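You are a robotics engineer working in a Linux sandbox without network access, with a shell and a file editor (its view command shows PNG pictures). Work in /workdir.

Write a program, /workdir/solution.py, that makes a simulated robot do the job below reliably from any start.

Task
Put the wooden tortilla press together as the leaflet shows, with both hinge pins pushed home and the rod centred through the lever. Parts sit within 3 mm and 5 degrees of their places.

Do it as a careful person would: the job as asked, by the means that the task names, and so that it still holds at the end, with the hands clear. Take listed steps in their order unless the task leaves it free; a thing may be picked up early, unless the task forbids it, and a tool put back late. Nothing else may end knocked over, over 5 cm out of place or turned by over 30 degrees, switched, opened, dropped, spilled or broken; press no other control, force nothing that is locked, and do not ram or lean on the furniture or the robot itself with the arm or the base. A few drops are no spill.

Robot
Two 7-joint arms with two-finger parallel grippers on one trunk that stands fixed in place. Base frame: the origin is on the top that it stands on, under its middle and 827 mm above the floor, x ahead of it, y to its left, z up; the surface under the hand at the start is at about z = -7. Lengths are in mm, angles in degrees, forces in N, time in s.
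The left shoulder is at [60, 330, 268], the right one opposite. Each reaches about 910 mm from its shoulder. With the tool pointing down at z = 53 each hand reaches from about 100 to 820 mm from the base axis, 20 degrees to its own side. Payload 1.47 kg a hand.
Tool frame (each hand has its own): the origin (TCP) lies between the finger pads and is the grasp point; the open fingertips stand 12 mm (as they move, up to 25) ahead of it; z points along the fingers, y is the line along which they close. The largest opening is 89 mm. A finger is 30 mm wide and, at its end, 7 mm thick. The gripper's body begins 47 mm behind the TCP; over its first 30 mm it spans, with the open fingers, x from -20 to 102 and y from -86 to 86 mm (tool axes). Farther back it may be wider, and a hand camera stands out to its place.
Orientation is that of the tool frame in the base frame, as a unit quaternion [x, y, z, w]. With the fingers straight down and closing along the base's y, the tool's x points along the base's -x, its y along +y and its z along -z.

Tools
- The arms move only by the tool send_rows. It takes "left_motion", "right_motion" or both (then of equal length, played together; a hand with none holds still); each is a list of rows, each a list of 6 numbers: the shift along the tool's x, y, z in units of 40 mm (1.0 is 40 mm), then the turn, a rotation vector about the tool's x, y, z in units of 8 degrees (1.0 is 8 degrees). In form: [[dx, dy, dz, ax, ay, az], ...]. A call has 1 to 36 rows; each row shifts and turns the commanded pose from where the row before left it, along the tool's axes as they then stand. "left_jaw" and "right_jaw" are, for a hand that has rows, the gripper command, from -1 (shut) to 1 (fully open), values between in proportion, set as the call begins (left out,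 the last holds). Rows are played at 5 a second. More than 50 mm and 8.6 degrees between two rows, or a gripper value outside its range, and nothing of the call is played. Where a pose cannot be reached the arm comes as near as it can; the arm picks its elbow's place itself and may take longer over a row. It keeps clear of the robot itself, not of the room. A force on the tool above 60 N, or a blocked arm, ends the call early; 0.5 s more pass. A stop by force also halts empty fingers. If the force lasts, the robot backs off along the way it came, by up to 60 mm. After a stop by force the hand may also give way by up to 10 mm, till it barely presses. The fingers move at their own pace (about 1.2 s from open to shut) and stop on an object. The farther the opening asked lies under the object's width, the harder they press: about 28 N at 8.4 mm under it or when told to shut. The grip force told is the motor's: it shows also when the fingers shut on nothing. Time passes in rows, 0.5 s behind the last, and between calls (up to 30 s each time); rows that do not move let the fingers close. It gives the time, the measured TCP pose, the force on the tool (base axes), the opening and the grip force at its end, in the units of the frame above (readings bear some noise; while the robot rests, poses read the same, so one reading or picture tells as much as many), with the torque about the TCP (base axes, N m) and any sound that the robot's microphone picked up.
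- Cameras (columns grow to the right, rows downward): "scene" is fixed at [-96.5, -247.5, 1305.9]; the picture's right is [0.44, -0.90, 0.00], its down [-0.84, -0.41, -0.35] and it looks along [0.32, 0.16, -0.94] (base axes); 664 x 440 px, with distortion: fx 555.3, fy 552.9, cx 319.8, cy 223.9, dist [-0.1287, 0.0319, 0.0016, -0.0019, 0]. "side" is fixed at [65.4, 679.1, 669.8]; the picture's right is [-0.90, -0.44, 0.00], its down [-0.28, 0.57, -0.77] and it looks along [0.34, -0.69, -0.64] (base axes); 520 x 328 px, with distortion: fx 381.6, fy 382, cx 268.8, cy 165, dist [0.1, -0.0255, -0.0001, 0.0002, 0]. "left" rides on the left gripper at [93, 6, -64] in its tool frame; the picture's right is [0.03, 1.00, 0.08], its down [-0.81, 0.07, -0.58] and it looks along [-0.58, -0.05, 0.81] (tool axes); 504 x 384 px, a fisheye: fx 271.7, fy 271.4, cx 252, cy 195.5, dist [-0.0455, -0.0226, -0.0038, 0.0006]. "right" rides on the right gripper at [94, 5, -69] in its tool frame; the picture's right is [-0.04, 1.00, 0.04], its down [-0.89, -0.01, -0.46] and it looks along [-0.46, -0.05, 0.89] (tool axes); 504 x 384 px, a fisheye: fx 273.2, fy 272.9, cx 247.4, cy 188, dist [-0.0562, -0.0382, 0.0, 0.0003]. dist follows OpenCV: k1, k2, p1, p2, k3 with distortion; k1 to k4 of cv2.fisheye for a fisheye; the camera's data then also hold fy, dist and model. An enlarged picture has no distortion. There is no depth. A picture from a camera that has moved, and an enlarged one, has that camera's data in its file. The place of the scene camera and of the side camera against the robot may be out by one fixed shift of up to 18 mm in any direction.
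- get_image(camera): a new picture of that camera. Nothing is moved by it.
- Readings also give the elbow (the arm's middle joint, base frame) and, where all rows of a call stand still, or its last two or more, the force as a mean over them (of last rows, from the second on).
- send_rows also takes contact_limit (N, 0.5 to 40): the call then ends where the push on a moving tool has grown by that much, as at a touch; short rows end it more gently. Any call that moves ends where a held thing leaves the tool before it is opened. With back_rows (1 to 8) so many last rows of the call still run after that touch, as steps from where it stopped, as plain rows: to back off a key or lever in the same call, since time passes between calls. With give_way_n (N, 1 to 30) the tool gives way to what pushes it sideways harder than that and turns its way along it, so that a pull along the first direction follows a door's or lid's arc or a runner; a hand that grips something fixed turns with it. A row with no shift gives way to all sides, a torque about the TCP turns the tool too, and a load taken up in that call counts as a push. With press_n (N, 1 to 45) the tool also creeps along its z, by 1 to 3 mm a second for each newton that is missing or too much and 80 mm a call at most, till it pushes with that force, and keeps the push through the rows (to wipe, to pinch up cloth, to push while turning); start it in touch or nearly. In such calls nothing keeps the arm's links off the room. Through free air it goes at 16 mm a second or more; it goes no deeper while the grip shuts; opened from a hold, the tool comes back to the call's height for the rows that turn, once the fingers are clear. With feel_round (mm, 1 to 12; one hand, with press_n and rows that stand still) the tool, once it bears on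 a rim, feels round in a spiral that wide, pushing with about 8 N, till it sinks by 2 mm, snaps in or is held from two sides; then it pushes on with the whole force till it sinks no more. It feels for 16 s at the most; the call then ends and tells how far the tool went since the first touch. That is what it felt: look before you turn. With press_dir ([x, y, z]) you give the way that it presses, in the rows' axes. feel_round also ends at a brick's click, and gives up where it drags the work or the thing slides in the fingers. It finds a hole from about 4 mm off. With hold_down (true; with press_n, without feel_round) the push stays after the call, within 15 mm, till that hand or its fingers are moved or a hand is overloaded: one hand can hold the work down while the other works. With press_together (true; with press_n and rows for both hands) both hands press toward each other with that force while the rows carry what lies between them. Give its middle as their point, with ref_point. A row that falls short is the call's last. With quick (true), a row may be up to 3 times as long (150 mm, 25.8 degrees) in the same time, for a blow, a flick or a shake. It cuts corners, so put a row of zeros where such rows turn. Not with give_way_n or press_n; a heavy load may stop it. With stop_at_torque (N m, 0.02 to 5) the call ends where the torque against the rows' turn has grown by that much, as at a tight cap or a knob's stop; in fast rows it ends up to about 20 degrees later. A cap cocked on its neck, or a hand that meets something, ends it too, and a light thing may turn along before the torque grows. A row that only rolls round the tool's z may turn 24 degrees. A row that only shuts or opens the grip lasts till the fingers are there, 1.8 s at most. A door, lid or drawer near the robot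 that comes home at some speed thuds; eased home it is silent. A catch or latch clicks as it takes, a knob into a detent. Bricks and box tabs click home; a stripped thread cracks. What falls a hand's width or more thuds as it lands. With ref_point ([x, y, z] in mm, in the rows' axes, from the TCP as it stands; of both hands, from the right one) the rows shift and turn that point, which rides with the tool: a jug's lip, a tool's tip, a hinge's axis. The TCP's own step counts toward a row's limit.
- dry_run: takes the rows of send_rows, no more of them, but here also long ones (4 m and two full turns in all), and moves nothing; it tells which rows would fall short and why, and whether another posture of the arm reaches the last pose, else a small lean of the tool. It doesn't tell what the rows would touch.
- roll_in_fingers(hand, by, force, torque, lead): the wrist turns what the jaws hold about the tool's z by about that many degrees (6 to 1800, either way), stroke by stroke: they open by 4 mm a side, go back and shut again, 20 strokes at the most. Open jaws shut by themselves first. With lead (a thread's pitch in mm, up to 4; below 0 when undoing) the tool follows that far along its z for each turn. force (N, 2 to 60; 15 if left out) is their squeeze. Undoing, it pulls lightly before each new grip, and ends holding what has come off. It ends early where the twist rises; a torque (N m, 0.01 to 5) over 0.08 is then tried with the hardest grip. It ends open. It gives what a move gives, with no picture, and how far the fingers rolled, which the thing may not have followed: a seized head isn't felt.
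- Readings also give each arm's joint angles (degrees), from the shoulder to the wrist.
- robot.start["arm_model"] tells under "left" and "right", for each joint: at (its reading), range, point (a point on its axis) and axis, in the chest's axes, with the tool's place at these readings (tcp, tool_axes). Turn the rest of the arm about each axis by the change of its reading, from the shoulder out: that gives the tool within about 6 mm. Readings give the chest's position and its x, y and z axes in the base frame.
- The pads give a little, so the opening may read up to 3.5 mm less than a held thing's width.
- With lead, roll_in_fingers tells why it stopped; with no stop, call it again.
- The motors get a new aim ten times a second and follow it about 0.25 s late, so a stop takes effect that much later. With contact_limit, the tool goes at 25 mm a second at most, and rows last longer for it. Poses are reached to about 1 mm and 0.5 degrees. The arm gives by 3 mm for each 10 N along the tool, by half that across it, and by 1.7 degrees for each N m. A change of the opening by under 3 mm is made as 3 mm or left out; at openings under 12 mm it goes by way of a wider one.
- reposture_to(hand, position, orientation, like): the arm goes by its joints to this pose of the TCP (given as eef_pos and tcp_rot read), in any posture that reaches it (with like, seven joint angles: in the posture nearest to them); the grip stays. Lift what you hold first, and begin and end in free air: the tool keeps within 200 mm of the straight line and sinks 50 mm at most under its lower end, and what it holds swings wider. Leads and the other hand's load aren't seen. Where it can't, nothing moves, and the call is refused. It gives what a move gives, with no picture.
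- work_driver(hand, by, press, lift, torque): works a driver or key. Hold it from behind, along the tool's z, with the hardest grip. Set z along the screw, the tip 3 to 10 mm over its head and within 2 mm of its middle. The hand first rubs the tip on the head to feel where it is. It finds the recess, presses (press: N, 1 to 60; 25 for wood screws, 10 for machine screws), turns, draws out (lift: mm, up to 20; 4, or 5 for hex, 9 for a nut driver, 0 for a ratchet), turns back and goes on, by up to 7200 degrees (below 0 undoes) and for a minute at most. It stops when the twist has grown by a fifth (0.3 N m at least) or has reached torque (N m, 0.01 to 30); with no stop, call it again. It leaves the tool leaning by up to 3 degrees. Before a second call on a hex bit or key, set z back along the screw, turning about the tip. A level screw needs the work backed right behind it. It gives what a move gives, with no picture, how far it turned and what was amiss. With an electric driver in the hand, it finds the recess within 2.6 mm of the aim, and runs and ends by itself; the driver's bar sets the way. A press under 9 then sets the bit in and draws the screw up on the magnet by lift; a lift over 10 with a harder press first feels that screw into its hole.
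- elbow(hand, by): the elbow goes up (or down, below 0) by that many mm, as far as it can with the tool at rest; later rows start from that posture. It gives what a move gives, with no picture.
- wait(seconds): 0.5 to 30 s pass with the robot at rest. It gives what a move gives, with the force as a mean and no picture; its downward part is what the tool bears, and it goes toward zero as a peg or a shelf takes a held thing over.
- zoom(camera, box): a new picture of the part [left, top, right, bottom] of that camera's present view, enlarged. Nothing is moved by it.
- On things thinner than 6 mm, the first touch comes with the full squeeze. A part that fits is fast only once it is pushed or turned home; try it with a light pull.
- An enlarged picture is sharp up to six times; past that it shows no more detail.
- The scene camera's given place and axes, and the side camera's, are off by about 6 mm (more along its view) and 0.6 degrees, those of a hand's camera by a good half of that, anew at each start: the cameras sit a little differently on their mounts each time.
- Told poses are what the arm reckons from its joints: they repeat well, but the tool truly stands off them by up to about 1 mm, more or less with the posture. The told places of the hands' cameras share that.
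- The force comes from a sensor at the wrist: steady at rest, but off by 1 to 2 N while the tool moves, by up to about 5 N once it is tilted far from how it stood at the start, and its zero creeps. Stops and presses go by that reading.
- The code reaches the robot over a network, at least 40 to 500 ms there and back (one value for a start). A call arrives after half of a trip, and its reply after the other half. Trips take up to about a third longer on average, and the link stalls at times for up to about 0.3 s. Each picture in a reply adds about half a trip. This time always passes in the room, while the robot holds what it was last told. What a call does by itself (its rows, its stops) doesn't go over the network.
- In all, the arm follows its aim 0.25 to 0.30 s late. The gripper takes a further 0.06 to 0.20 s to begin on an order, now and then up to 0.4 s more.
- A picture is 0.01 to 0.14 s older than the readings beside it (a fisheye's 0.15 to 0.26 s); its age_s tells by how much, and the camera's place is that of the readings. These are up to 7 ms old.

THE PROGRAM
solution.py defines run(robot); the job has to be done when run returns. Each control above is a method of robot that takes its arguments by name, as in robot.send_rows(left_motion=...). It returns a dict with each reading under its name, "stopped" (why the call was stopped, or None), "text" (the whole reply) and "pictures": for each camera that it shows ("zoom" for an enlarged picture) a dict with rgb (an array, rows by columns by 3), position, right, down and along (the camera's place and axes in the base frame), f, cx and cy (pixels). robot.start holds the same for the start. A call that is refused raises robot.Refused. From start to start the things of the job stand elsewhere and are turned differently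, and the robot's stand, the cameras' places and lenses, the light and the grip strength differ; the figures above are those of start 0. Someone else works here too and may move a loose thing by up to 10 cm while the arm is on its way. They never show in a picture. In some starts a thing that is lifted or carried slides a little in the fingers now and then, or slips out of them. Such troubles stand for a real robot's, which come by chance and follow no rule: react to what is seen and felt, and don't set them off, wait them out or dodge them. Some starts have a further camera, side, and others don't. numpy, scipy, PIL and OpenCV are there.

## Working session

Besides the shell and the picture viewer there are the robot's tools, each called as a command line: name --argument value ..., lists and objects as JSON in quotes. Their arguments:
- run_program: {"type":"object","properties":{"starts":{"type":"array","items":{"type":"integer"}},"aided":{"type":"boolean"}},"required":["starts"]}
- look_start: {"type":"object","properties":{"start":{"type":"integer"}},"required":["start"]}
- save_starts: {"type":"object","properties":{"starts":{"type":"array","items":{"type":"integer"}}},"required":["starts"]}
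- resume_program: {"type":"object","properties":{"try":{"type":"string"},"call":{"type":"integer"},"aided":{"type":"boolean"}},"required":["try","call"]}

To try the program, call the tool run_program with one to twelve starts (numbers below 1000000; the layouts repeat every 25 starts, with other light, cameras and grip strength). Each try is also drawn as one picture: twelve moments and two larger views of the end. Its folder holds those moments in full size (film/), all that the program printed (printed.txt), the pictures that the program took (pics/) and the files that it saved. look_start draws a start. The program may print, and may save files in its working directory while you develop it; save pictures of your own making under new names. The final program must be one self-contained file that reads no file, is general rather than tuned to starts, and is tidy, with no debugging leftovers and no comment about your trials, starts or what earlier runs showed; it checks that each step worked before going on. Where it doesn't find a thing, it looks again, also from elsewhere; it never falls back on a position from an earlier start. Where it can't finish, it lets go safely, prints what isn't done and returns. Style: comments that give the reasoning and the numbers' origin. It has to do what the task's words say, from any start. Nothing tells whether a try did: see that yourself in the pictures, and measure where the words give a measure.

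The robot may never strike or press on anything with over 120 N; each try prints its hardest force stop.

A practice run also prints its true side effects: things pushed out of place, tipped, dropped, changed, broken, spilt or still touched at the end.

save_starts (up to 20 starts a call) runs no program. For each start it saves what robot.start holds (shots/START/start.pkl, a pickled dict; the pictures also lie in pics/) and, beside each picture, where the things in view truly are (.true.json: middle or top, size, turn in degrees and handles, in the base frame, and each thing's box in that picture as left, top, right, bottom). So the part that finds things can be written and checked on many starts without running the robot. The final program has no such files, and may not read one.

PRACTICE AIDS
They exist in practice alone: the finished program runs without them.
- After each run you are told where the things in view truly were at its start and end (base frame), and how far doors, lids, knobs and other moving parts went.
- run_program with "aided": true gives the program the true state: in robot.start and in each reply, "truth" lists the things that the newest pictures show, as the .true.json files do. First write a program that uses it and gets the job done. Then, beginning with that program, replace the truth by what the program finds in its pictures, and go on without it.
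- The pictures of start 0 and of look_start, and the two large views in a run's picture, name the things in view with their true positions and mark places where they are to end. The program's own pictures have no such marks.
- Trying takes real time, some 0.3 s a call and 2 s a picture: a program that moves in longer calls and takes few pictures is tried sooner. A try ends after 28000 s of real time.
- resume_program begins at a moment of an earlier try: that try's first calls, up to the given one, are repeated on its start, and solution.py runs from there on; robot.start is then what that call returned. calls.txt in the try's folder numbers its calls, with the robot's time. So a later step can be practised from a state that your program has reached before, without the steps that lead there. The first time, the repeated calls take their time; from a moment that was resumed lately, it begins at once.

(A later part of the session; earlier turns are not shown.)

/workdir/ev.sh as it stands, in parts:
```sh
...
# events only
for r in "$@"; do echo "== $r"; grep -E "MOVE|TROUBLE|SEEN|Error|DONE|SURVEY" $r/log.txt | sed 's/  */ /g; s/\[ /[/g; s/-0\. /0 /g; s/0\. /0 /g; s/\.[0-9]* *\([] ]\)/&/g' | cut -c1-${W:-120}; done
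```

```bash
cd /workdir && cat src/f_hand.py; cat dev/hooks.py | head -120
```

```text
# ---------------------------------------------------------------------------
# One hand: its moves and its camera
# ---------------------------------------------------------------------------

class Trouble(Exception):
    """A step did not go as planned."""


class Lost(Trouble):
    """Something is not where it was thought to be."""


class NoWay(Trouble):
    """An arm cannot get somewhere."""


def rows_between(start, end, count):
    """Rows for a straight move; their units are 40 mm and 8 degrees."""
    poses = [nudge(offset(start, end) * k / count) for k in range(count + 1)]
    return [(offset(a, b) / [40, 40, 40, 8, 8, 8]).tolist() for a, b in zip(poses, poses[1:])]


class Hand:
    OPEN = 89.0

    def __init__(self, robot, name):
        start = robot.start
        self.robot, self.name = robot, name
        self.arm = Arm(start["arm_model"][name], pose(np.array(start["chest axes"]).T, start["chest position"]))
        self.shoulder = self.arm.points[0]
        self.read(start)
        self.aim = self.T
        self.lens = start["pictures"][name]
        self.mount = inv(self.T) @ camera_pose(self.lens)
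        self.told_mounts = [self.mount]
        self.calibrated, self.cast = False, 0.0
        self.load, self.load_width = None, 0.0  # the part in the fingers, posed in the tool frame
        self.refused = []  # tool poses that turned out to be of no use
        self.side = np.sign(self.shoulder[1])
        # Turned out and back so far that the shoulder's motor, which is on each arm's left, is out of the way.
        self.parked = np.array([15 * self.side - 145, -6, 0, 113, 0, 73, 0])
        x, y, z = self.mount[:3, 3]
        # Gripper body, cable box, camera, its bracket and wrist, each with about 4 mm to spare.
        self.body = np.array([box((-24, 35), 55, (-80, -45)), box((-37, 42), 55, (-160, -75)),
                              box((-59, -30), 22, (-122, -76)),
                              box((x - 26, x + 25), (y - 26, y + 26), (z - 42, z + 9)),
                              box((30, x), (y - 22, y + 22), (-150, z - 20)), box(48, 48, (-310, -150))])

    def read(self, reply):
        self.T = pose(Rotation.from_quat(reply[self.name + "_tcp_rot"]).as_matrix(), reply[self.name + "_eef_pos"])
        self.q = np.array(reply[self.name + "_joint angles"])
        self.width = reply[self.name + "_width"]
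        self.force = np.array(reply[self.name + "_ft_force"])
        self.stopped = reply.get("stopped")
        self.reply = reply  # dev

    def solids(self, T, width, load=None):
        solids = placed(T, np.r_[finger_boxes(width), self.body])
        return np.r_[solids, placed(T @ load.T, load.shape.boxes)] if load else solids

    def forearm(self, q):
        """Cubes that cover the wrist's knuckle and the forearm."""
        _, joints, _ = self.arm.forward(q)
        middles = np.linspace(joints[0, 5], joints[0, 3], 5)
        return placed(pose(), box(45, 45, 45) + middles[:, None])

    def bulk(self, postures, width=30):
        """The room that the arm takes in some postures: the gripper's solids, and balls (middle and
        radius) round its column, links and motor housings, sized by where the robot stops itself."""
        tools, at, axis = self.arm.forward(postures)
        at, axis, tcp = at.swapaxes(0, 1), axis.swapaxes(0, 1), tools[:, :3, 3]
        links = [(at[j] - less * axis[j], at[j] + more * axis[j], 63) for j, less, more in ((1, 45, 72), (3, 55, 55), (5, 35, 35))]
        links += [(at[1] * (1, 1, 0), at[1] - 125 * Z, 77), (at[1] - 100 * Z, at[1], 66), (at[1], at[2], 63),
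                  ((at[1] + 2 * at[3]) / 3, at[3], 95), (at[3], at[5], 78),
                  (tcp - 320 * tools[:, :3, 2], tcp - 170 * tools[:, :3, 2], 62)]
        starts, ends, radii = zip(*links)
        balls = np.c_[np.linspace(starts, ends, 5, axis=2).reshape(-1, 3), np.repeat(radii, 5 * len(tools))]
        return balls, np.concatenate([self.solids(T, width)[:-1] for T in tools])

    def obey(self, reply, may_stop=False):
        """Take in a call's reply, and raise what was not meant to happen."""
        self.read(reply)
        if self.stopped:
            self.aim = self.T
        if self.load and self.width < self.load_width - 4:
            self.load = None
            note("SLIP at", self.T[:3, 3])  # dev
            raise Lost("a part slipped out of the fingers")
        if self.stopped and not may_stop:
            raise Lost(self.stopped)

    def swing(self, q):
        """Go by the joints to a posture."""
        T = self.arm.tool_at(q)
        note("  swing", self.name, T[:3, 3].round(), q.round(), "from", self.q.round(), self.reply["time_s"])  # dev
        try:
            reply = self.robot.reposture_to(hand=self.name, position=T[:3, 3].tolist(), like=q.tolist(),
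                                            orientation=Rotation.from_matrix(T[:3, :3]).as_quat().tolist())
        except self.robot.Refused as refusal:
            raise NoWay(str(refusal)) from None
        self.aim = T
        self.obey(reply)

    def reaches(self, path):
        """Whether the robot would pass some poses in straight lines from here."""
        rows = [row for start, end in zip([self.aim] + path, path) for row in rows_between(start, end, 6)]
        reply = self.robot.dry_run(**{self.name + "_motion": rows})
        if "short" in reply["text"]: note("  DRY", reply["text"][-150:])  # dev
        return self.name + " hand would fall short" not in reply

    def send(self, rows, width=None, **options):
        jaw = {} if width is None else {self.name + "_jaw": float(np.clip(2 * width / self.OPEN - 1, -1, 1))}
        self.obey(self.robot.send_rows(**{self.name + "_motion": np.asarray(rows).tolist()}, **jaw, **options),
                  may_stop=bool(options))

    def glide(self, goal, speed=120.0, **options):
        """Move in a straight line at `speed` mm/s. A row lasts 0.2 s, and it adds to the pose
        last commanded, not to the one reached."""
        start, whole = self.aim, offset(self.aim, goal)
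        count = int(np.clip(np.ceil(max(np.linalg.norm(whole[:3]) / (0.2 * speed),
                                        np.linalg.norm(whole[3:]) / 5)), 1, 36))
        self.aim = goal
        self.send(rows_between(start, goal, count), **options)
        if self.stopped:
            gone = offset(start, self.T)[:3] @ whole[:3] / max(whole[:3] @ whole[:3], 1e-6)
            self.aim = start @ nudge(whole * np.r_[[gone] * 3, [np.clip(gone, 0, 1)] * 3])
            aside = (self.T - self.aim)[:3, 3]  # by more than 1.5 mm, it has given way for good
            self.aim[:3, 3] += unit(aside) * max(0, np.linalg.norm(aside) - 1.5)
        note("  glide", self.name[0], whole.round(1), "err", offset(goal, self.T).round(2), "F", self.force, "w", self.width, self.stopped and self.stopped[26:70], self.reply["time_s"])  # dev

    def lower(self, goal):
        """Go down gently, since something may have been moved into the way."""
        self.glide(goal, 25, contact_limit=6)
        if gap(self.T, goal)[0] > 3:
            raise Lost("the hand met something")

    def drive(self, goal, most):
        """Push on to a pose with at most about `most` N; gives by how much it fell short. The arm
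        yields by a millimetre to every 1.5 N, sideways too, which would cant a pin in its bore.
        So the aim is led by what the readings lack, and taken back at the end. It also gives
        way to a push from the side, which would wedge the pin."""
        way, idle = unit(goal[:3, 3] - self.aim[:3, 3]), self.force
        for _ in range(30):
            lack, felt = goal[:3, 3] - self.T[:3, 3], self.force - idle
            short, spare = lack @ way, most + felt @ way
            if short < 0.5 or spare < 0:
                break
            aside = lack - short * way
            aside = unit(aside) * np.clip(np.linalg.norm(aside) - 0.6, 0, 0.7)  # poses scatter by 0.6 mm anyway
            aside += (felt - (felt @ way) * way) / 4
            self.glide(pose(at=min(short, 8, 1.5 + spare / 2.5) * way + aside) @ self.aim, 14)
        self.glide(pose(at=-short * way) @ goal, 25)
        return short

    def coax(self, goal, spread):
        """Ease the rod on to a pose; tells whether it got there. Where it sticks, more force would only
        lever the tall posts out. So it touches lightly at places scattered within `spread` mm of its
        way (by the golden angle), which finds the bore and works the lever into line."""
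        way = unit(goal[:3, 3] - self.aim[:3, 3])
        for k in range(14):
            end = pose(at=spread * np.sqrt(k / 13) * carry(turn(way, 137.5 * (k - 1)), -Z)) @ goal
            short = (end - self.aim)[:3, 3] @ way
            if k:
                self.glide(pose(at=-(short + 0.5) * way) @ end, 5)
            self.glide(end, 4, contact_limit=1.8 + k / 10)
            if (end - self.aim)[:3, 3] @ way < 1:
                return True
        return False

    def press(self, way, force, rows, **options):
        """Let the robot press along a direction of the base frame."""
        self.send(np.zeros((rows, 6)), press_n=force, press_dir=(way @ self.T[:3, :3]).tolist(), **options)
        note("  press", self.name[0], force, options, offset(self.aim, self.T).round(1), "F", self.force, self.stopped and self.stopped[26:90], self.reply["time_s"])  # dev
        self.aim = self.T

    def jaws(self, width):
        if abs(width - self.width) > 1:
            self.send(np.zeros((1, 6)), width)
        note("  jaws", round(width, 1), self.width, self.reply[self.name + "_grip_force"], self.force, self.reply["time_s"])  # dev

    def rest(self):
        self.obey(self.robot.wait(seconds=0.5))

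    def window(self, T, point, radius):
        """The box of the fisheye picture that shows a ball round a point, with the tool at T,
        and the share of it that is within the frame."""
        p = carry(inv(T @ self.mount), point)
        if p[2] < 30:
            return None, 0.0
        half = min(radius / p[2], 0.6)
        lens = self.lens
        K = np.array([[lens["f"], 0, lens["cx"]], [0, lens["fy"], lens["cy"]], [0, 0, 1]])
        corners = p[:2] / p[2] + half * np.array([[[-1.0, -1], [1, -1], [-1, 1], [1, 1]]])
        u, v = np.sort(cv2.fisheye.distortPoints(corners, K, np.array(lens["dist"], float))[0], axis=0).T
        wanted = np.array([[u[1], v[1]], [u[2], v[2]]])
        within = np.clip(wanted, 0, lens["rgb"].shape[1::-1])
        return within.ravel().tolist(), np.diff(within, axis=0).prod() / max(np.diff(wanted, axis=0).prod(), 1)

    def zoom(self, point, radius):
        frame, share = self.window(self.T, point, radius)
        if share < 0.3:
            return None
        picture = self.robot.zoom(camera=self.name, box=frame)["pictures"]["zoom"]
        self.told_mounts.append(inv(self.T) @ camera_pose(picture))
        return picture

    def in_sight(self, T):
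        """What hides things from the camera with the tool at T."""
        return [gripper_in_sight(T, self.width)] + ([self.load.at(T @ self.load.T)] if self.load else [])

    def views(self, point, radius):
        """A list with an enlarged view of a ball round a point; empty if that is out of sight."""
        picture = self.zoom(point, radius)
        if picture is None:
            return []
        # The camera's pose is told with more digits than the tool's, so it gives the tool's.
        told = np.mean(self.told_mounts, 0)
        tool = camera_pose(picture) @ inv(pose(Rotation.from_matrix(told[:3, :3]).as_matrix(), told[:3, 3]))
        return [View(picture, tool @ self.mount, self.in_sight(tool), self.cast)]

    def calibrate(self):
        """The camera's told place is up to 9 mm out; the open fingers show where it really
        is, and their grey pads show its colour cast."""
        pictures = [self.zoom(carry(self.T, (0, side * 47, 0)), 33) for side in (-1, 1)]
        views = [View(p, self.mount) for p in pictures if p]
        outline = open_finger_outline(88.7)
        T = fit(outline, pose(), views, freedom(pose(), self.mount, (2.5, 2.5, 5), 0.3), tolerance=0.25).T
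        T, score, *_ = fit(outline, T, views, freedom(pose(), self.mount, (0.5, 0.5, 1), 1), tolerance=0.2,
                           search=False)
        note("calibrate", self.name, round(score, 2), offset(self.mount, inv(T) @ self.mount))  # dev
        if score > 0.6:
            self.mount, self.calibrated = inv(T) @ self.mount, True
            pads = carry(T, list(itertools.product((-8, 0, 8), (-44.3, 44.3), (-15, -5, 5))))
            self.cast = np.median(np.vstack([v.sample(v.pixels(pads))[v.shows(pads)] for v in views]), 0) * (0, 1, 1)


# ---- dev hooks ----
import os, pickle, time, traceback
np.set_printoptions(suppress=True, linewidth=200, precision=2)
_t0 = time.time(); _n = [0]
def note(*a):
    with open('log.txt', 'a') as f: print(f'{time.time()-_t0:4.0f}', *a, file=f)
def show(tag, views, things, others):
    ims = []
    for v in views:
        im = (255*(v.rgb/255.)**0.7).astype('u1')
        for t in things:
            L = carry(t.T, t.shape.outline(carry(inv(t.T), v.T[:3, 3]))[:, :3]); L = L[v.shows(L, others + [o for o in things if o is not t])]
            u = np.round(v.pixels(L)).astype(int); im[u[:, 1], u[:, 0]] = (0, 255, 0)
        ims.append(cv2.resize(im, (504, 504)))
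    _n[0] += 1
    pickle.dump(dict(tag=tag,views=[dict(rgb=cv2.imencode('.png',v.rgb)[1],T=v.T,f=v.f,cast=v.cast,c=v.centre,near=[(t.kind,t.shape.boxes,t.T) for t in v.near]) for v in views[-4:]],things=[(t.kind,t.T) for t in things],others=[(t.kind,t.T) for t in others],scale=_job[0].bench.scale),open(f'f{_n[0]:03d}.pkl','wb'))
    if ims: cv2.imwrite(f'f{_n[0]:03d}_{tag}.jpg', np.hstack(ims[-4:])[..., ::-1], [cv2.IMWRITE_JPEG_QUALITY, 90]); note('   pic', _n[0])
_run = run; _job = []; _init = Job.__init__
def _init2(self, robot): _job.append(self); _init(self, robot)
Job.__init__ = _init2
def run(robot):
    try: _run(robot)
    except BaseException:
        note(traceback.format_exc()); raise SystemExit('crash, see log')
def keep_survey(job, overviews):
    _n[0] += 1; b = job.bench; views = sum(overviews, [])
    pickle.dump(dict(tag='survey',sizes=[len(o) for o in overviews],table=b.table,views=[dict(rgb=cv2.imencode('.png',v.rgb)[1],T=v.T,f=v.f,cast=v.cast,c=v.centre,near=[(t.kind,t.shape.boxes,t.T) for t in v.near]) for v in views],things=[(t.kind,t.T) for t in b.press],others=[(t.kind,t.T) for t in b.fixed+b.loose],scale=b.scale),open(f'f{_n[0]:03d}.pkl','wb')); note('   survey pic', _n[0])
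    if _n[0] == 1:
        pickle.dump({k: v for k, v in job.robot.start.items()}, open('start.pkl', 'wb'))
_KIND={'press base':'base','short hinge post':'short post','tall lever post':'tall post','hinge pin':'pin','pressing plate':'plate','press lever':'lever','lever rod':'rod','tortilla press board':'board'}
def _truth(robot, cams=('scene',)):
    out = []
    for c in cams:
        tr = robot.get_image(camera=c).get('truth') or []
        if isinstance(tr, dict): tr = tr.get('things') or [x for v in tr.values() for x in (v['things'] if isinstance(v, dict) else v)]
        out += [x for x in tr if x['name'] in _KIND and not any(o['centre'] == x['centre'] and o['name'] == x['name'] for o in out)]
    return out
def _judge(robot):
    tr = _truth(robot, ('scene', _job[0].hand.name))
    b = [x for x in tr if x['name'] == 'press base']
    if not b: return
    s = b[0]['size'][1] / 270; seats = [t for v in leaflet_steps(s).values() for t in v]
    def errs(d):
        B = pose(at=b[0]['centre']) @ turn(Z, b[0]['yaw'] + d)
        return [(_KIND[x['name']], min(np.linalg.norm((B @ t.T)[:3, 3] - x['centre']) for t in seats if t.kind == _KIND[x['name']])) for x in tr if _KIND[x['name']] in [t.kind for t in seats]]
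    E = min((errs(d) for d in np.linspace(-.5, .5, 11)), key=lambda E: sum(min(e, 5) ** 2 for _, e in E))
    note('JUDGE DONE', len(E), ' '.join(f'{k[:5]} {e:.1f}' for k, e in E))
_withdraw = Job.withdraw
def _withdraw2(self):
    _withdraw(self)
    try: _judge(self.robot)
    except Exception: note(traceback.format_exc())
Job.withdraw = _withdraw2
_keep = keep_survey
def keep_survey(job, overviews):
    _keep(job, overviews)
    try:
        f = f'f{_n[0]:03d}.pkl'; D = pickle.load(open(f, 'rb')); D['truth'] = _truth(job.robot); pickle.dump(D, open(f, 'wb')); _tr[:] = D['truth']
    except Exception: note(traceback.format_exc())
import fcntl
_Stock = Stocktaking; _tr = []
class Stocktaking:
    def __init__(self, *a): self.a = a
    def run(self):
        while True:
            for k in range(3):
                with open(f'/tmp/stock{k}.lock', 'w') as f:
                    try: fcntl.flock(f, fcntl.LOCK_EX | fcntl.LOCK_NB)
                    except OSError: continue
                    r = _Stock(*self.a).run()
                    for t in self.a[0].loose:
                        e = min([np.linalg.norm(t.T[:3, 3] - x['centre']) for x in _tr if _KIND[x['name']] == t.kind], default=-1)
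                        if e > 4.5: note('SURVEY ERR', t.kind, t.T[:3, 3], round(e, 1), [x['centre'] for x in _tr if _KIND[x['name']] == t.kind])
                    return r
            __import__('select').select([], [], [], 1)
```

```bash
cd /workdir && cat seg.sh; for s in 54 56 50; do echo == $s; grep -n -B7 "missed the rod" runs/033_start$s/log.txt | grep -v -E "swing|pic" | cut -c1-170 | head -24; done
```

```text
#!/bin/bash
awk -v a=$2 -v b=$3 '$1+0>=a && $1+0<=b' $1/log.txt | grep -v ${S:-swing} | sed 's/  */ /g; s/\[ /[/g; s/-0\. /0 /g; s/0\. /0 /g' | cut -c1-170
== 54
633-1631   glide l [-21.8  -0.   93.2  -0.   -0.    0. ] err [-0.95  0.13  0.84 -0.13 -0.04 -0.11] F [ 0.3  0.1 -0.9] w 23.2 None 1000.3
634-1633 refit rod 3 0.73 0.99 [0.1  0.12 0.47 0.   0.05 0.13]
636-1634   glide l [-1.6  0.1  6.3  0.   0.  -0.1] err [-0.46 -0.09  0.95 -0.16 -0.09  0.02] F [ 0.2  0.1 -0.5] w 23.2 None 1003.2
637-1634   glide l [-3.4  0.  14.3 -0.  -0.   0. ] err [-0.56 -0.19  1.31 -0.16 -0.09  0.02] F [ 0.4  0.2 -0.5] w 23.2 None 1004.5
638-1636   jaws 0 18.8 28.5 [-2.4  0.5  0.2] 1006.1
639-1637   jaws 23.5 23.2 0.1 [ 0.  -0.1 -0.6] 1007.2
640:1637 TROUBLE Lost('the fingers missed the rod')
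--
711-1983   glide l [-20.9  -0.   92.6  -0.   -0.    0. ] err [-0.11 -0.04  0.14 -0.08  0.14 -0.01] F [ 0.5 -0.1 -0.6] w 23.6 None 1152.3
712-1985 refit rod 3 0.66 0.99 [ 0.36 -0.11 -0.44 -0.01  0.06 -0.23]
714-1986   glide l [-2.  -0.   7.1 -0.1  0.1  0.2] err [-1.05 -0.19  0.13 -0.11  0.17 -0.24] F [ 0.3  0.2 -0.7] w 23.6 None 1155.3
715-1987   glide l [-3.4  0.  15.  -0.  -0.  -0. ] err [ 0.07 -0.5   0.51 -0.03  0.09 -0.23] F [ 0.4 -0.3 -0.5] w 23.6 None 1156.8
716-1988   jaws 0 18.8 27.7 [-2.1  0.4 -0.6] 1158.1
717-1990   jaws 23.5 23.6 0.1 [ 0.3 -0.1 -0.4] 1159.8
718:1990 TROUBLE Lost('the fingers missed the rod')
--
789-2196   glide l [-22.9  -0.   93.2  -0.   -0.    0. ] err [ 1.48  0.13  0.95 -0.14  0.12  0.01] F [ 0.2 -0.2 -0.3] w 23.2 None 1302.4
790-2198 refit rod 3 0.59 1.0 [ 0.11 -0.04  0.29 -0.    0.05 -0.05]
792-2199   glide l [-1.7 -0.   6.5 -0.   0.1  0.1] err [ 1.62  0.35  1.4  -0.13  0.07 -0.04] F [ 0.2  0.2 -0.3] w 23.2 None 1305.5
793-2199   glide l [-3.3  0.  13.3 -0.   0.   0. ] err [ 0.95  0.1   1.54 -0.13  0.07 -0.04] F [ 0.3  0.1 -0.9] w 23.2 None 1306.8
794-2201   jaws 0 18.8 27.9 [-1.4 -0.1 -0.1] 1308.3
795-2202   jaws 23.5 23.2 0.0 [ 0.2  0.  -0.4] 1309.5
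796:2202 TROUBLE Lost('the fingers missed the rod')
--
== 56
592-1638   glide l [-22.2  -0.   93.9  -0.   -0.    0. ] err [-0.49 -0.25  0.35 -0.14  0.09  0.04] F [1.2 0.3 0.7] w 23.6 None 923.4
593-1640 refit rod 3 0.8 0.86 [-0.18 -0.09 -0.41 -0.    0.14 -0.18]
595-1641   glide l [-1.6 -0.   7.2 -0.   0.1  0.2] err [ 0.3  -0.17 -0.35 -0.1  -0.05 -0.13] F [1.1 0.3 0.3] w 23.6 None 926.4
596-1642   glide l [-3.3  0.  13.9 -0.   0.   0. ] err [-0.18 -0.14 -0.09 -0.1  -0.05 -0.13] F [0.9 0.4 0.3] w 23.6 None 927.8
597-1643   jaws 0 18.4 27.2 [-1.5  1.4  0.7] 929.1
598-1645   jaws 23.4 23.2 0.0 [0.8 0.4 0.1] 930.3
599:1645 TROUBLE Lost('the fingers missed the rod')
--
862-2199   glide l [-26.6  -0.   93.8  -0.   -0.    0. ] err [ 0.08  0.47  0.25 -0.06  0.04  0.18] F [1.2 0.2 0.5] w 23.2 None 1326.5
863-2200 refit rod 3 0.81 0.82 [-0.06 -0.06 -0.16 -0.   -0.06  0.16]
865-2201   glide l [-1.9 -0.1  6.9  0.  -0.1 -0.2] err [ 0.37  0.45 -0.06  0.05  0.18 -0.14] F [1.3 0.1 0.3] w 23.2 None 1329.6
866-2202   glide l [-3.6 -0.  12.9  0.  -0.  -0. ] err [ 0.13  0.45  0.8   0.05  0.18 -0.14] F [1.5 0.5 0.4] w 23.2 None 1331.0
867-2203   jaws 0 18.0 27.1 [ 3.5 -0.3  0.5] 1332.3
868-2205   jaws 23.4 23.6 0.1 [1.1 0.  0.2] 1333.5
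869:2205 TROUBLE Lost('the fingers missed the rod')
--
1157-2696   glide l [-25.6  -0.   95.   -0.   -0.    0. ] err [-0.42  0.37  1.27 -0.05  0.12  0.2 ] F [ 0.7 -0.2  0.1] w 23.6 None 1755.6
1158-2697 refit rod 3 0.84 0.84 [ 0.19  0.    0.23  0.   -0.01 -0.03]
1160-2698   glide l [-1.9  0.   6.5 -0.  -0.   0. ] err [0.37 0.19 1.3  0.03 0.2  0.34] F [ 0.5 -0.2  0.6] w 23.6 None 1758.6
1161-2699   glide l [-3.1 -0.  11.5 -0.  -0.   0. ] err [-0.07  0.35  1.07 -0.05  0.12  0.25] F [ 0.6 -0.4  0.1] w 23.6 None 1760.0
1162-2700   jaws 0 17.6 27.1 [ 2.3 -0.4  0.4] 1761.6
1163-2702   jaws 23.4 23.2 0.0 [ 0.6 -0.4  0.3] 1762.8
1164:2702 TROUBLE Lost('the fingers missed the rod')
== 50
1191-2512   glide l [-25.    0.   92.1  -0.   -0.   -0. ] err [ 1.04  0.18  0.15 -0.11  0.04  0.17] F [-1.1  0.7 -0.4] w 24.4 None 1883.6
1192-2515 refit rod 3 0.78 0.98 [ 0.21  0.47  0.88 -0.   -0.04 -0.16]
1194-2515   glide l [-1.4 -0.4  6.  -0.   0.   0.2] err [ 1.39 -0.51  0.12 -0.07 -0.    0.02] F [-0.8  0.5 -0.5] w 24.0 None 1886.8
1195-2516   glide l [-5.2  0.  19.3 -0.  -0.  -0. ] err [ 0.96 -0.17 -0.5   0.01 -0.08  0.03] F [-1.1  0.5 -0.5] w 24.0 None 1888.4
1196-2518   jaws 0 19.6 27.3 [ 0.7 -0.1 -0.6] 1889.8
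1197-2519   jaws 23.9 23.5 0.1 [-0.8  0.7 -0.4] 1891.0
1198:2519 TROUBLE Lost('the fingers missed the rod')
```

```bash
cd /workdir && for s in 50 51 52 53 54 55 56 57 58 60 61; do echo == $s; grep -E "MOVE rod|missed the rod|rod lies oth|JUDGE|SLIP" runs/033_start$s/log.txt | sed 's/  */ /g; s/\[ /[/g' | cut -c1-190 | head -16; done; sed -n 1,140p src/b_shapes.py
```

```text
== 50
 430 SLIP at [309. 213.5 140.3]
1371 SLIP at [437.5 -270.8 221.7]
1983 MOVE rod left 6.09 [209.89 -272.17 35.55] -> [230.12 -36.18 88.97] True lean 0 0 [4. -0. 17.95] [1. -0. -0.] 23.9176
2060 MOVE rod left 0.23 [227.86 -103.62 100.64] -> [232.34 9.39 89.04] True lean 4 0 [61.82 -0. 17.33] [1. -0. -0.] 0
2120 JUDGE DONE 9 short 1.0 tall 0.6 pin 0.9 short 0.7 tall 0.7 pin 0.8 plate 0.8 lever 0.9 rod 1.5
2225 MOVE rod left 5.15 [210.21 -276.34 37.91] -> [231.58 -33.22 88.82] True lean 15 15 [6.39 -0. 17.47] [0.97 -0. 0.26] 23.9176
2244 TROUBLE Trouble('the rod lies otherwise than thought')
2254 MOVE rod left 4.11 [210.19 -270.68 35.8 ] -> [230.58 -36.87 89.75] True lean 0 0 [4. -0. 17.95] [1. -0. -0.] 23.9176
2320 MOVE rod left 0.23 [228.45 -104.28 100.66] -> [232.67 9.1 89.35] True lean 4 0 [61.82 -0. 17.33] [1. -0. -0.] 0
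2387 JUDGE DONE 9 short 1.0 tall 0.6 pin 0.7 short 0.5 tall 0.7 pin 1.0 plate 0.8 lever 1.3 rod 0.8
2489 MOVE rod left 5.22 [209.98 -274.72 37.69] -> [231.53 -33.17 88.93] True lean 15 15 [6.39 -0. 17.47] [0.97 -0. 0.26] 23.9176
2519 TROUBLE Lost('the fingers missed the rod')
2609 MOVE rod left 5.98 [209.39 -261.12 35.25] -> [230.08 -33.31 89.37] True lean 0 15 [-7. 0. 17.95] [1. -0. -0.] 23.9176
2685 MOVE rod left 0.94 [227.71 -100.06 100.33] -> [233.79 9.84 90.33] True lean 4 0 [-61.82 -0. 17.33] [-1. 0. -0.] 0
2739 JUDGE DONE 9 short 0.6 tall 0.6 pin 0.7 short 0.5 tall 0.7 pin 1.0 plate 0.8 lever 1.3 rod 0.8
2741 JUDGE DONE 9 short 0.6 tall 0.6 pin 0.7 short 0.5 tall 0.7 pin 1.0 plate 0.8 lever 1.3 rod 0.8
== 51
 438 SLIP at [205.4 -147.8 178.4]
 684 MOVE rod left 4.19 [230.8 -247.07 39.31] -> [440. 0. 7.65] False lean 0 0 [-5. 0. 22.03] [1. -0. -0.] 23.8248
1656 SLIP at [410.8 -119.4 127.2]
1924 MOVE rod left 3.56 [447.74 10.19 33.97] -> [321.19 149.27 89.61] True lean 11 15 [-10. 0. 17.94] [1. -0. -0.] 23.8248
1942 TROUBLE Trouble('the rod lies otherwise than thought')
1959 MOVE rod left 4.01 [436.81 -3.28 30.09] -> [242.43 143.77 89. ] True lean 10 30 [10. -0. 17.94] [1. -0. -0.] 23.8248
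1978 TROUBLE Trouble('the rod lies otherwise than thought')
2005 MOVE rod left 5.36 [424.77 -14.82 27.91] -> [252.98 144.09 89.12] True lean 2 31 [23.82 -0. 17.82] [0.99 -0. -0.13] 23.8248
2024 TROUBLE Trouble('the rod lies otherwise than thought')
2208 MOVE rod right 4.69 [363.23 -46.93 100.4 ] -> [238.77 142.78 89.38] True lean 40 15 [6.39 -4.49 16.74] [0.97 -0.07 0.25] 23.8248
2385 MOVE rod left 5.39 [430.3 -9.96 60.92] -> [324.42 149.78 89.31] True lean 16 30 [16.97 -0. 16.07] [0.87 -0. -0.5 ] 23.8248
2534 MOVE rod right 3.7 [433.99 -3.29 38.43] -> [320.87 150.44 89.31] True lean 12 0 [-10. 0. 17.94] [1. -0. -0.] 23.8248
2551 TROUBLE Trouble('the rod lies otherwise than thought')
2555 MOVE rod right 3.9 [435.79 0.39 30.05] -> [239.86 142.77 88.77] True lean 8 15 [-13.61 0. 17.47] [0.97 -0. 0.26] 23.8248
2567 TROUBLE Trouble('the rod lies otherwise than thought')
2722 MOVE rod left 5.83 [358.04 -47.22 93.59] -> [327.69 150.64 88.78] True lean 23 33 [13.97 4.13 15.4 ] [0.87 -0.13 -0.48] 23.8248
== 52
1664 MOVE rod left 4.38 [234.03 -245.4 35.72] -> [465.66 105.88 86.95] True lean 0 0 [-7. 0. 17.93] [1. -0. -0.] 23.5848
1757 MOVE rod left 0.08 [475.53 42.64 99. ] -> [458.96 147.57 86.67] True lean 4 0 [-59.86 -0. 17.33] [1. -0. -0.] 0
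1792 MOVE rod left 0.11 [468.34 86.13 104.28] -> [459.19 147.77 86.88] True lean 0 0 [-59.86 -0. 17.33] [1. -0. -0.] 0
1814 MOVE rod left 0.04 [468.87 87.44 104.69] -> [459.21 148.11 87.74] True lean 0 0 [-59.86 -0. 17.33] [1. -0. -0.] 0
1863 JUDGE DONE 9 short 0.7 tall 1.0 pin 0.5 short 1.2 tall 0.5 pin 1.1 plate 1.2 lever 1.0 rod 1.5
1981 MOVE rod left 4.42 [235.64 -258.74 40.31] -> [466.96 107.56 86.83] True lean 15 15 [6.4 -0. 17.45] [0.97 -0. 0.26] 23.5848
1998 TROUBLE Trouble('the rod lies otherwise than thought')
2006 MOVE rod left 4.33 [234.1 -246.38 36.83] -> [451.93 189.42 87.26] True lean 0 0 [-7. 0. 17.93] [1. -0. -0.] 23.5848
2069 MOVE rod left 0.15 [441.52 251.35 99.79] -> [459.13 147.87 88.53] True lean 4 0 [-59.86 -0. 17.33] [1. -0. -0.] 0
2128 JUDGE DONE 9 short 0.7 tall 0.7 pin 0.5 short 1.2 tall 1.0 pin 1.1 plate 1.2 lever 0.8 rod 1.8
2227 MOVE rod left 4.44 [233.78 -242.52 41.36] -> [454.04 186.65 86.89] True lean 0 0 [-10. 0. 17.93] [1. -0. -0.] 23.5848
2242 TROUBLE Trouble('the rod lies otherwise than thought')
2248 MOVE rod left 4.05 [234.25 -245.88 36.13] -> [452.49 189.01 87.56] True lean 1 0 [-7. 0. 17.93] [1. -0. -0.] 23.5848
2311 MOVE rod left 0.15 [442.21 251.17 99.49] -> [459.35 148.17 87.48] True lean 3 0 [-59.86 -0. 17.33] [1. -0. -0.] 0
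2369 JUDGE DONE 9 short 0.7 tall 0.6 pin 0.3 short 1.3 tall 0.9 pin 1.1 plate 1.2 lever 1.2 rod 1.9
2370 JUDGE DONE 9 short 0.7 tall 0.6 pin 0.3 short 1.3 tall 0.9 pin 1.1 plate 1.2 lever 1.2 rod 1.9
== 53
1636 MOVE rod left 5.31 [243.15 -257.23 37.45] -> [265. 6.42 89.42] True lean 7 0 [-4. 0. 17.94] [-1. 0. -0.] 23.8048
1652 TROUBLE Trouble('the rod lies otherwise than thought')
1658 MOVE rod left 4.5 [244.43 -256.5 36.01] -> [265.45 9.99 90.26] True lean 1 0 [-7. 0. 17.94] [-1. 0. -0.] 23.8048
1718 MOVE rod left 0.24 [275.05 -55.24 99.64] -> [259.93 51.5 90.32] True lean 4 0 [-61.15 -0. 17.33] [-1. 0. -0.] 0
1756 MOVE rod left 0.27 [267.79 -11.34 108.53] -> [260.27 50.99 90.38] True lean 1 0 [-61.15 -0. 17.33] [-1. 0. -0.] 0
1815 JUDGE DONE 9 short 1.4 tall 0.6 pin 1.5 short 0.9 tall 0.4 pin 1.2 plate 1.3 lever 0.5 rod 1.8
1853 SLIP at [243.5 -261.1 49.3]
1856 JUDGE DONE 9 short 1.4 tall 0.6 pin 1.5 short 0.9 tall 0.7 pin 1.2 plate 1.3 lever 0.8 rod 328.4
== 54
1593 MOVE rod left 6.05 [227.95 -266.23 44.85] -> [262.01 43.91 88.74] True lean 13 21 [-18.17 0. 24.14] [-0.97 0. 0.26] 23.5
1637 TROUBLE Lost('the fingers missed the rod')
1939 MOVE rod left 6.04 [228.1 -265.66 45.07] -> [262.38 44.59 89.21] True lean 13 21 [-18.14 0. 23.9 ] [-0.97 0. 0.26] 23.5
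1990 TROUBLE Lost('the fingers missed the rod')
2155 MOVE rod left 6.18 [228.17 -265.46 45.54] -> [262.7 44.52 89.32] True lean 14 21 [-18.24 0. 24.55] [-0.97 0. 0.26] 23.5
2202 TROUBLE Lost('the fingers missed the rod')
2418 MOVE rod left 6.27 [227.97 -265.89 44.34] -> [262.85 45.19 88.75] True lean 13 15 [-18.16 0. 24.05] [-0.97 0. 0.26] 23.5
2465 TROUBLE Lost('the fingers missed the rod')
2602 MOVE rod right 6.24 [238.52 -244.72 36.2 ] -> [263.7 59.14 89.2 ] True lean 30 15 [4. -8.69 15.06] [1. -0. -0.] 15.5
2689 MOVE rod right 0.56 [266.66 118.39 105.13] -> [260.99 15.2 89.54] True lean 15 15 [59.36 4.49 16.74] [1. -0. -0.] 0
2737 JUDGE DONE 9 short 0.5 tall 0.9 pin 1.4 short 0.3 tall 0.6 pin 0.6 plate 0.9 lever 1.9 rod 1.7
2829 MOVE rod left 5.49 [230.65 -254.53 41.94] -> [263.65 55.7 89.01] True lean 13 21 [-6.4 0. 17.45] [-0.97 0. 0.26] 23.5
2862 TROUBLE Lost('the fingers missed the rod')
2943 MOVE rod left 5.9 [228.19 -250.18 39.4 ] -> [263.97 59.09 89.15] True lean 1 15 [-4. 0. 17.92] [-1. 0. -0.] 23.5
== 55
 314 SLIP at [478.1 -36.8 180.4]
2407 JUDGE DONE 9 short 1.7 tall 147.9 pin 272.2 short 144.7 tall 313.2 pin 248.3 plate 274.6 lever 181.8 rod 306.4
== 56
1579 MOVE rod left 5.25 [239.15 -317.69 35.68] -> [239.86 -78.68 78.81] True lean 13 15 [-18.19 0. 24.3 ] [-0.97 0. 0.26] 23.4312
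1645 TROUBLE Lost('the fingers missed the rod')
1916 MOVE rod left 6.35 [241.36 -297.27 29.74] -> [249.87 -6.56 80.78] True lean 2 15 [4. 0. 17.92] [-1. 0. -0.] 23.4312
2010 MOVE rod left 0.65 [259.33 55.99 91.35] -> [244.55 -49.78 79.39] True lean 4 0 [58.96 0. 17.33] [-1. 0. -0.] 0
2066 JUDGE DONE 9 short 1.7 tall 1.0 pin 1.4 short 1.0 tall 1.4 pin 1.3 plate 1.5 lever 1.5 rod 1.1
2176 MOVE rod left 5.07 [239.49 -316.29 38.32] -> [239.95 -78.71 78.66] True lean 13 15 [-18.17 0. 24.18] [-0.97 0. 0.26] 23.4312
2205 TROUBLE Lost('the fingers missed the rod')
2421 MOVE rod left 6.08 [239.42 -304.03 30. ] -> [238.09 -90.54 79.52] True lean 1 0 [-7. 0. 17.92] [-1. 0. -0.] 23.4312
2516 MOVE rod left 0.29 [230.15 -148.09 92.47] -> [244.85 -49.49 79.17] True lean 3 0 [-58.96 -0. 17.33] [-1. 0. -0.] 0
2568 JUDGE DONE 9 short 1.7 tall 1.0 pin 1.4 short 1.0 tall 1.0 pin 1.3 plate 1.5 lever 1.5 rod 1.1
2659 MOVE rod left 4.63 [240.43 -306.14 35.41] -> [238.24 -90.15 78.48] True lean 13 15 [-6.4 0. 17.44] [-0.97 0. 0.26] 23.4312
2673 TROUBLE Trouble('the rod lies otherwise than thought')
2678 MOVE rod left 4.78 [238.57 -318.23 36.73] -> [240.45 -78.25 79.03] True lean 15 15 [-18.41 0. 25.24] [-0.97 0. 0.26] 23.4312
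2702 TROUBLE Lost('the fingers missed the rod')
2836 MOVE rod left 6.54 [240.89 -294.53 29.31] -> [237.99 -90.23 79.64] True lean 1 15 [-7. 0. 17.92] [1. -0. -0.] 23.4312
2928 MOVE rod left 0.51 [234.03 -151.77 92.53] -> [244.66 -49.55 80.09] True lean 15 15 [-58.96 -4.49 16.74] [1. -0. -0.] 0
== 57
1088 MOVE rod left 5.27 [197.9 -294.41 33.82] -> [221.31 -65.7 89.48] True lean 15 15 [-7. 4.61 17.21] [1. -0. -0.] 23.936
1179 MOVE rod left 0.8 [216.64 -131. 101.85] -> [225.07 -20.7 90.12] True lean 4 0 [-61.92 -0. 17.33] [-1. 0. -0.] 0
1318 JUDGE DONE 9 short 1.3 tall 0.9 pin 1.1 short 1.3 tall 1.1 pin 1.8 plate 1.3 lever 2.2 rod 2.9
1424 MOVE rod left 5.35 [198.25 -295.8 36.16] -> [227.78 21.22 89.67] True lean 15 15 [-7. 4.61 17.21] [1. -0. -0.] 23.936
1491 MOVE rod left 0.69 [237.95 84.49 100.81] -> [224.89 -22.51 89.42] True lean 15 15 [-61.92 4.49 16.74] [1. -0. -0.] 0
1568 JUDGE DONE 9 short 1.5 tall 0.8 pin 1.3 short 1.0 tall 1.1 pin 1.5 plate 1.3 lever 2.1 rod 2.1
1700 MOVE rod left 5.07 [198.95 -296.21 35.01] -> [227.8 21.17 89.74] True lean 15 15 [-7. 4.61 17.21] [1. -0. -0.] 23.936
1758 MOVE rod left 0.7 [237.73 85.41 99.92] -> [224.81 -21.97 87.79] True lean 15 15 [-61.92 4.49 16.74] [1. -0. -0.] 0
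1831 JUDGE DONE 9 short 1.4 tall 0.9 pin 1.2 short 1.2 tall 0.9 pin 1.6 plate 1.3 lever 0.9 rod 2.6
1832 JUDGE DONE 9 short 1.4 tall 0.9 pin 1.2 short 1.2 tall 0.9 pin 1.6 plate 1.3 lever 0.9 rod 2.6
== 58
1300 MOVE rod left 4.85 [254.6 -264.03 40.46] -> [491.09 127.01 90.27] True lean 0 0 [4. -0. 17.93] [1. -0. -0.] 23.5368
1386 MOVE rod left 0.29 [477.54 186.25 102.15] -> [500.91 84.16 90.38] True lean 4 0 [59.58 -0. 17.33] [1. -0. -0.] 0
1453 JUDGE DONE 9 short 1.1 tall 1.0 pin 1.2 short 1.3 tall 1.0 pin 1.2 plate 1.1 lever 0.6 rod 1.2
1591 MOVE rod left 4.17 [255.41 -267.07 43.42] -> [510.6 43.63 89.73] True lean 15 15 [6.4 -0. 17.45] [0.97 -0. 0.26] 23.5368
1611 TROUBLE Trouble('the rod lies otherwise than thought')
1658 MOVE rod left 4.17 [254.04 -257.52 39.86] -> [489.44 126.76 91.3 ] True lean 0 0 [-4. 0. 17.93] [1. -0. -0.] 23.5368
1723 MOVE rod left 0.06 [474.52 185.25 102. ] -> [500.8 83.34 90.99] True lean 4 0 [-59.58 -0. 17.33] [1. -0. -0.] 0
1769 MOVE rod left 0.05 [485.58 142.81 107.77] -> [500.76 83.31 90.77] True lean 0 0 [-59.58 -0. 17.33] [1. -0. -0.] 0
1826 JUDGE DONE 9 short 1.3 tall 0.9 pin 1.0 short 1.3 tall 1.1 pin 1.4 plate 1.2 lever 1.9 rod 1.0
1956 MOVE rod left 4.21 [254.88 -266.42 42.53] -> [510.73 43.66 90.22] True lean 15 15 [6.4 -0. 17.45] [0.97 -0. 0.26] 23.5368
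1976 TROUBLE Trouble('the rod lies otherwise than thought')
1991 MOVE rod left 4.17 [254.13 -254.83 39.32] -> [490.83 123.57 90.34] True lean 0 0 [-7. 0. 17.93] [1. -0. -0.] 23.5368
2059 MOVE rod left 0.04 [475.1 184.61 102.33] -> [500.52 83.36 90.67] True lean 4 0 [-59.58 -0. 17.33] [1. -0. -0.] 0
2121 JUDGE DONE 9 short 1.3 tall 0.9 pin 1.0 short 1.3 tall 0.6 pin 1.4 plate 1.2 lever 1.0 rod 1.6
2123 JUDGE DONE 9 short 1.3 tall 0.9 pin 1.0 short 1.3 tall 0.6 pin 1.4 plate 1.2 lever 1.0 rod 1.6
== 60
1565 MOVE rod left 6.17 [231.51 -294.4 40.16] -> [225.4 -29.3 93.38] True lean 2 15 [7. 0. 17.95] [-1. 0. -0.] 23.9392
1681 MOVE rod left 0.96 [220.02 -94.94 106.72] -> [231.1 15.06 94.93] True lean 4 0 [61.94 -0. 17.33] [1. -0. -0.] 0
1718 MOVE rod left 0.71 [241.01 77.02 111.7 ] -> [230.55 14.13 94.86] True lean 15 15 [-61.94 4.49 16.74] [1. -0. -0.] 0
1766 JUDGE DONE 9 short 0.4 tall 0.4 pin 0.8 short 0.9 tall 0.6 pin 1.5 plate 1.7 lever 1.1 rod 0.8
1885 MOVE rod left 5.56 [232.04 -296.34 39.76] -> [233.86 58.27 93.2 ] True lean 2 15 [7. 0. 17.95] [-1. 0. -0.] 23.9392
1963 MOVE rod left 0.93 [243.95 120.05 107.7 ] -> [230.41 13.13 96.21] True lean 15 15 [61.94 -4.49 16.74] [-1. 0. -0.] 0
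2024 JUDGE DONE 9 short 0.4 tall 0.4 pin 0.8 short 0.9 tall 0.6 pin 1.5 plate 1.7 lever 1.4 rod 1.0
2113 MOVE rod left 4.86 [231.84 -295.58 41.91] -> [226.37 -29.57 94.07] True lean 2 15 [7. 0. 17.95] [-1. 0. -0.] 23.9392
2178 MOVE rod left 0.96 [220.56 -94.92 106.97] -> [231.35 15.13 94.79] True lean 4 0 [61.94 -0. 17.33] [1. -0. -0.] 0
2228 JUDGE DONE 9 short 0.4 tall 0.4 pin 0.8 short 0.9 tall 0.6 pin 1.5 plate 1.7 lever 1.6 rod 1.0
2229 JUDGE DONE 9 short 0.4 tall 0.4 pin 0.8 short 0.9 tall 0.6 pin 1.5 plate 1.7 lever 1.6 rod 1.0
== 61
1667 MOVE rod left 6.13 [229.08 -248.66 30.97] -> [230.09 -17.99 79.42] True lean 0 0 [-4. 0. 17.92] [-1. 0. -0.] 23.4224
1751 MOVE rod left 0.3 [231.63 -85.76 88.47] -> [227.72 25.47 79.06] True lean 4 0 [-58.91 -0. 17.33] [-1. 0. -0.] 0
1906 JUDGE DONE 9 short 0.9 tall 0.6 pin 1.4 short 1.0 tall 0.3 pin 1.0 plate 1.7 lever 1.2 rod 1.7
1991 JUDGE DONE 9 short 0.9 tall 0.6 pin 1.4 short 1.0 tall 1.5 pin 1.0 plate 1.7 lever 0.4 rod 281.3


# ---------------------------------------------------------------------------
# Shapes
# ---------------------------------------------------------------------------

def box(x, y, z):
    """Low and high corner; each extent is (low, high), or one number for +- that much."""
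    return np.array([(-e, e) if np.isscalar(e) else sorted(e) for e in (x, y, z)], float).T


def dots(start, end, spacing=1.2):
    """Points along a line, short of its ends, with the line's direction."""
    start, end = np.array(start, float), np.array(end, float)
    count = max(2, int(np.linalg.norm(end - start) / spacing) - 1)
    points = np.linspace(start, end, count + 2)[1:-1]
    return np.c_[points, np.tile(unit(end - start), (count, 1))]


def dabs(scale, stripes):
    """Rows of point and paint along stripes of (paint, start, end)."""
    return np.array([(*p, paint) for paint, *ends in stripes for p in np.linspace(*ends, 12) * scale]).reshape(-1, 4)


def box_distance(points, boxes):
    """Signed distance of each point to the nearest of some boxes."""
    out = np.abs(points[..., None, :] - boxes.mean(1)) - (boxes[:, 1] - boxes[:, 0]) / 2
    return (np.linalg.norm(np.maximum(out, 0), axis=-1) + np.minimum(out.max(-1), 0)).min(-1)


def behind(points, eye, boxes):
    """Which points some boxes hide from the eye."""
    way = eye - points
    way = np.where(np.abs(way) < 1e-9, 1e-9, way)
    t = (boxes[None] - points[:, None, None]) / way[:, None, None]
    enter, leave = t.min(2).max(2), t.max(2).min(2)
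    return ((enter < leave) & (leave > 0) & (enter < 1)).any(1)


def placed(T, boxes):
    """Boxes at a pose as solids: for each its middle and its three half edges."""
    half = (boxes[:, 1] - boxes[:, 0]) / 2
    return np.concatenate([carry(T, boxes.mean(1))[:, None], half[:, :, None] * T[:3, :3].T], 1)


def extent(solids, way=Z):
    """The least and the most that solids reach along a direction."""
    along = solids @ way
    half = np.abs(along[:, 1:]).sum(1)
    return (along[:, 0] - half).min(), (along[:, 0] + half).max()


def clearance(A, B, enough=30.0):
    """The gap between two sets of solids by the separating-axis test, below 0 in overlap."""
    apart = np.abs(A[:, None, 0] - B[:, 0]) - np.abs(A[:, None, 1:]).sum(2) - np.abs(B[:, 1:]).sum(1)
    i, j = np.nonzero(apart.max(2) < enough)
    if not len(i):
        return enough
    edges = np.concatenate([A[i, 1:], B[j, 1:]], 1)
    crossed = np.cross(edges[:, :3, None], edges[:, None, 3:]).reshape(-1, 9, 3)
    axes = unit(np.concatenate([edges, crossed], 1) + 1e-6)
    gaps = np.abs(axes @ (A[i, 0] - B[j, 0])[..., None])[..., 0] - np.abs(axes @ edges.transpose(0, 2, 1)).sum(2)
    return min(enough, gaps.max(1).min())


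def from_balls(solids, balls):
    """The gap between some solids and some balls (middle and radius)."""
    out = np.abs(unit(solids[:, 1:]) @ (balls[:, :3] - solids[:, :1]).swapaxes(1, 2)) \
        - np.linalg.norm(solids[:, 1:], axis=2, keepdims=True)
    return (np.linalg.norm(np.maximum(out, 0), axis=1) - balls[:, 3]).min()


class Joinery:
    """A shape made of boxes. `bores` run along x: (half length, y, z, radius). `mortises`
    are flat boxes that mark rectangular openings in a top face."""

    ROUNDING = 1.0  # radius of the wood's edges

    def __init__(self, scale, boxes, bores=(), mortises=(), stripes=()):
        self.boxes, self.paint = np.array(boxes) * scale, dabs(scale, stripes)
        creases = np.vstack([self._creases(b) for b in self.boxes])
        found = [creases[:, :6]]
        for low, high in np.array(mortises).reshape(-1, 2, 3) * scale:
            corners = [low, (high[0], *low[1:]), high, (low[0], *high[1:])]
            found += [dots(corners[i - 1], corners[i], 0.6) for i in range(4)]
        phi = np.radians(np.arange(0, 360, 10))
        for half, y, z, radius in np.array(bores).reshape(-1, 4) * scale:
            for x in (-half, half):
                found.append(np.c_[0 * phi + x, y + radius * np.cos(phi), z + radius * np.sin(phi),
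                                   0 * phi, -np.sin(phi), np.cos(phi)])
        self.lines = np.vstack(found)
        self.bulges = np.pad(creases[:, 6:], ((0, len(self.lines) - len(creases)), (0, 0)))
        self.cores = self.boxes + (0.29 * self.ROUNDING + 0.02) * np.array([[1], [-1]])

    def _creases(self, corners):
        """A box's edges, less the stretches where it merges with another: round a real
        crease one or three of the four quadrants are wood. The crown of a rounded edge lies
        0.29 radii inside both faces; the last columns lead from its centre to that crown."""
        found = []
        for axis, first, second in itertools.product(range(3), (0, 1), (0, 1)):
            u, v = (axis + 1) % 3, (axis + 2) % 3
            ends, outward = corners.copy(), np.zeros(3)
            ends[:, u], ends[:, v] = corners[first, u], corners[second, v]
            outward[[u, v]] = 2 * first - 1, 2 * second - 1
            line = dots(*ends)
            filled = sum(box_distance(line[:, :3] + a * np.eye(3)[u] + b * np.eye(3)[v], self.boxes) < 0
                         for a in (-0.1, 0.1) for b in (-0.1, 0.1))
            outward = np.outer(filled == 1, self.ROUNDING * outward)
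            found.append(np.c_[line[:, :3] - 0.29 * outward, line[:, 3:], 0.71 * outward][filled % 2 == 1])
        return np.vstack(found)

    def outline(self, eye):
        """Rows of point and direction for the edges seen from the eye. Against the
        background a rounded edge shows where the sight line grazes it."""
        seen = ~behind(self.lines[:, :3], eye, self.cores)
        lines, bulges = self.lines[seen], self.bulges[seen]
        normals = unit(np.cross(eye - lines[:, :3], lines[:, 3:]))
        out = (normals * bulges).sum(1, keepdims=True)
        lines[:, :3] += (np.abs(out) > 0.6 * self.ROUNDING) * (np.sign(out) * self.ROUNDING * normals - bulges)
        return lines


class Turned:
    """A shape turned about x, from its profile of (x, radius)."""

    def __init__(self, scale, profile, boxes, stripes):
        self.profile = np.array(profile, float) * scale
        self.boxes, self.paint = np.array(boxes) * scale, dabs(scale, stripes)

    def outline(self, eye):
        """The silhouette: where each cone of the profile turns away from the eye, and the
        arcs of the rims that join those lines."""
        away, bearing = np.hypot(eye[1], eye[2]), np.arctan2(eye[2], eye[1])
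        steps = np.diff(self.profile, axis=0)
        x, radius = self.profile[:-1].T
        facing = (radius + steps[:, 1] / np.maximum(steps[:, 0], 1e-6) * (eye[0] - x)) / away
        limb = np.arccos(np.clip(facing, -1, 1))
        found = [np.empty((0, 6))]
        for i, side in itertools.product(range(len(steps)), (-1, 1)):
            phi = bearing + side * limb[i]
```

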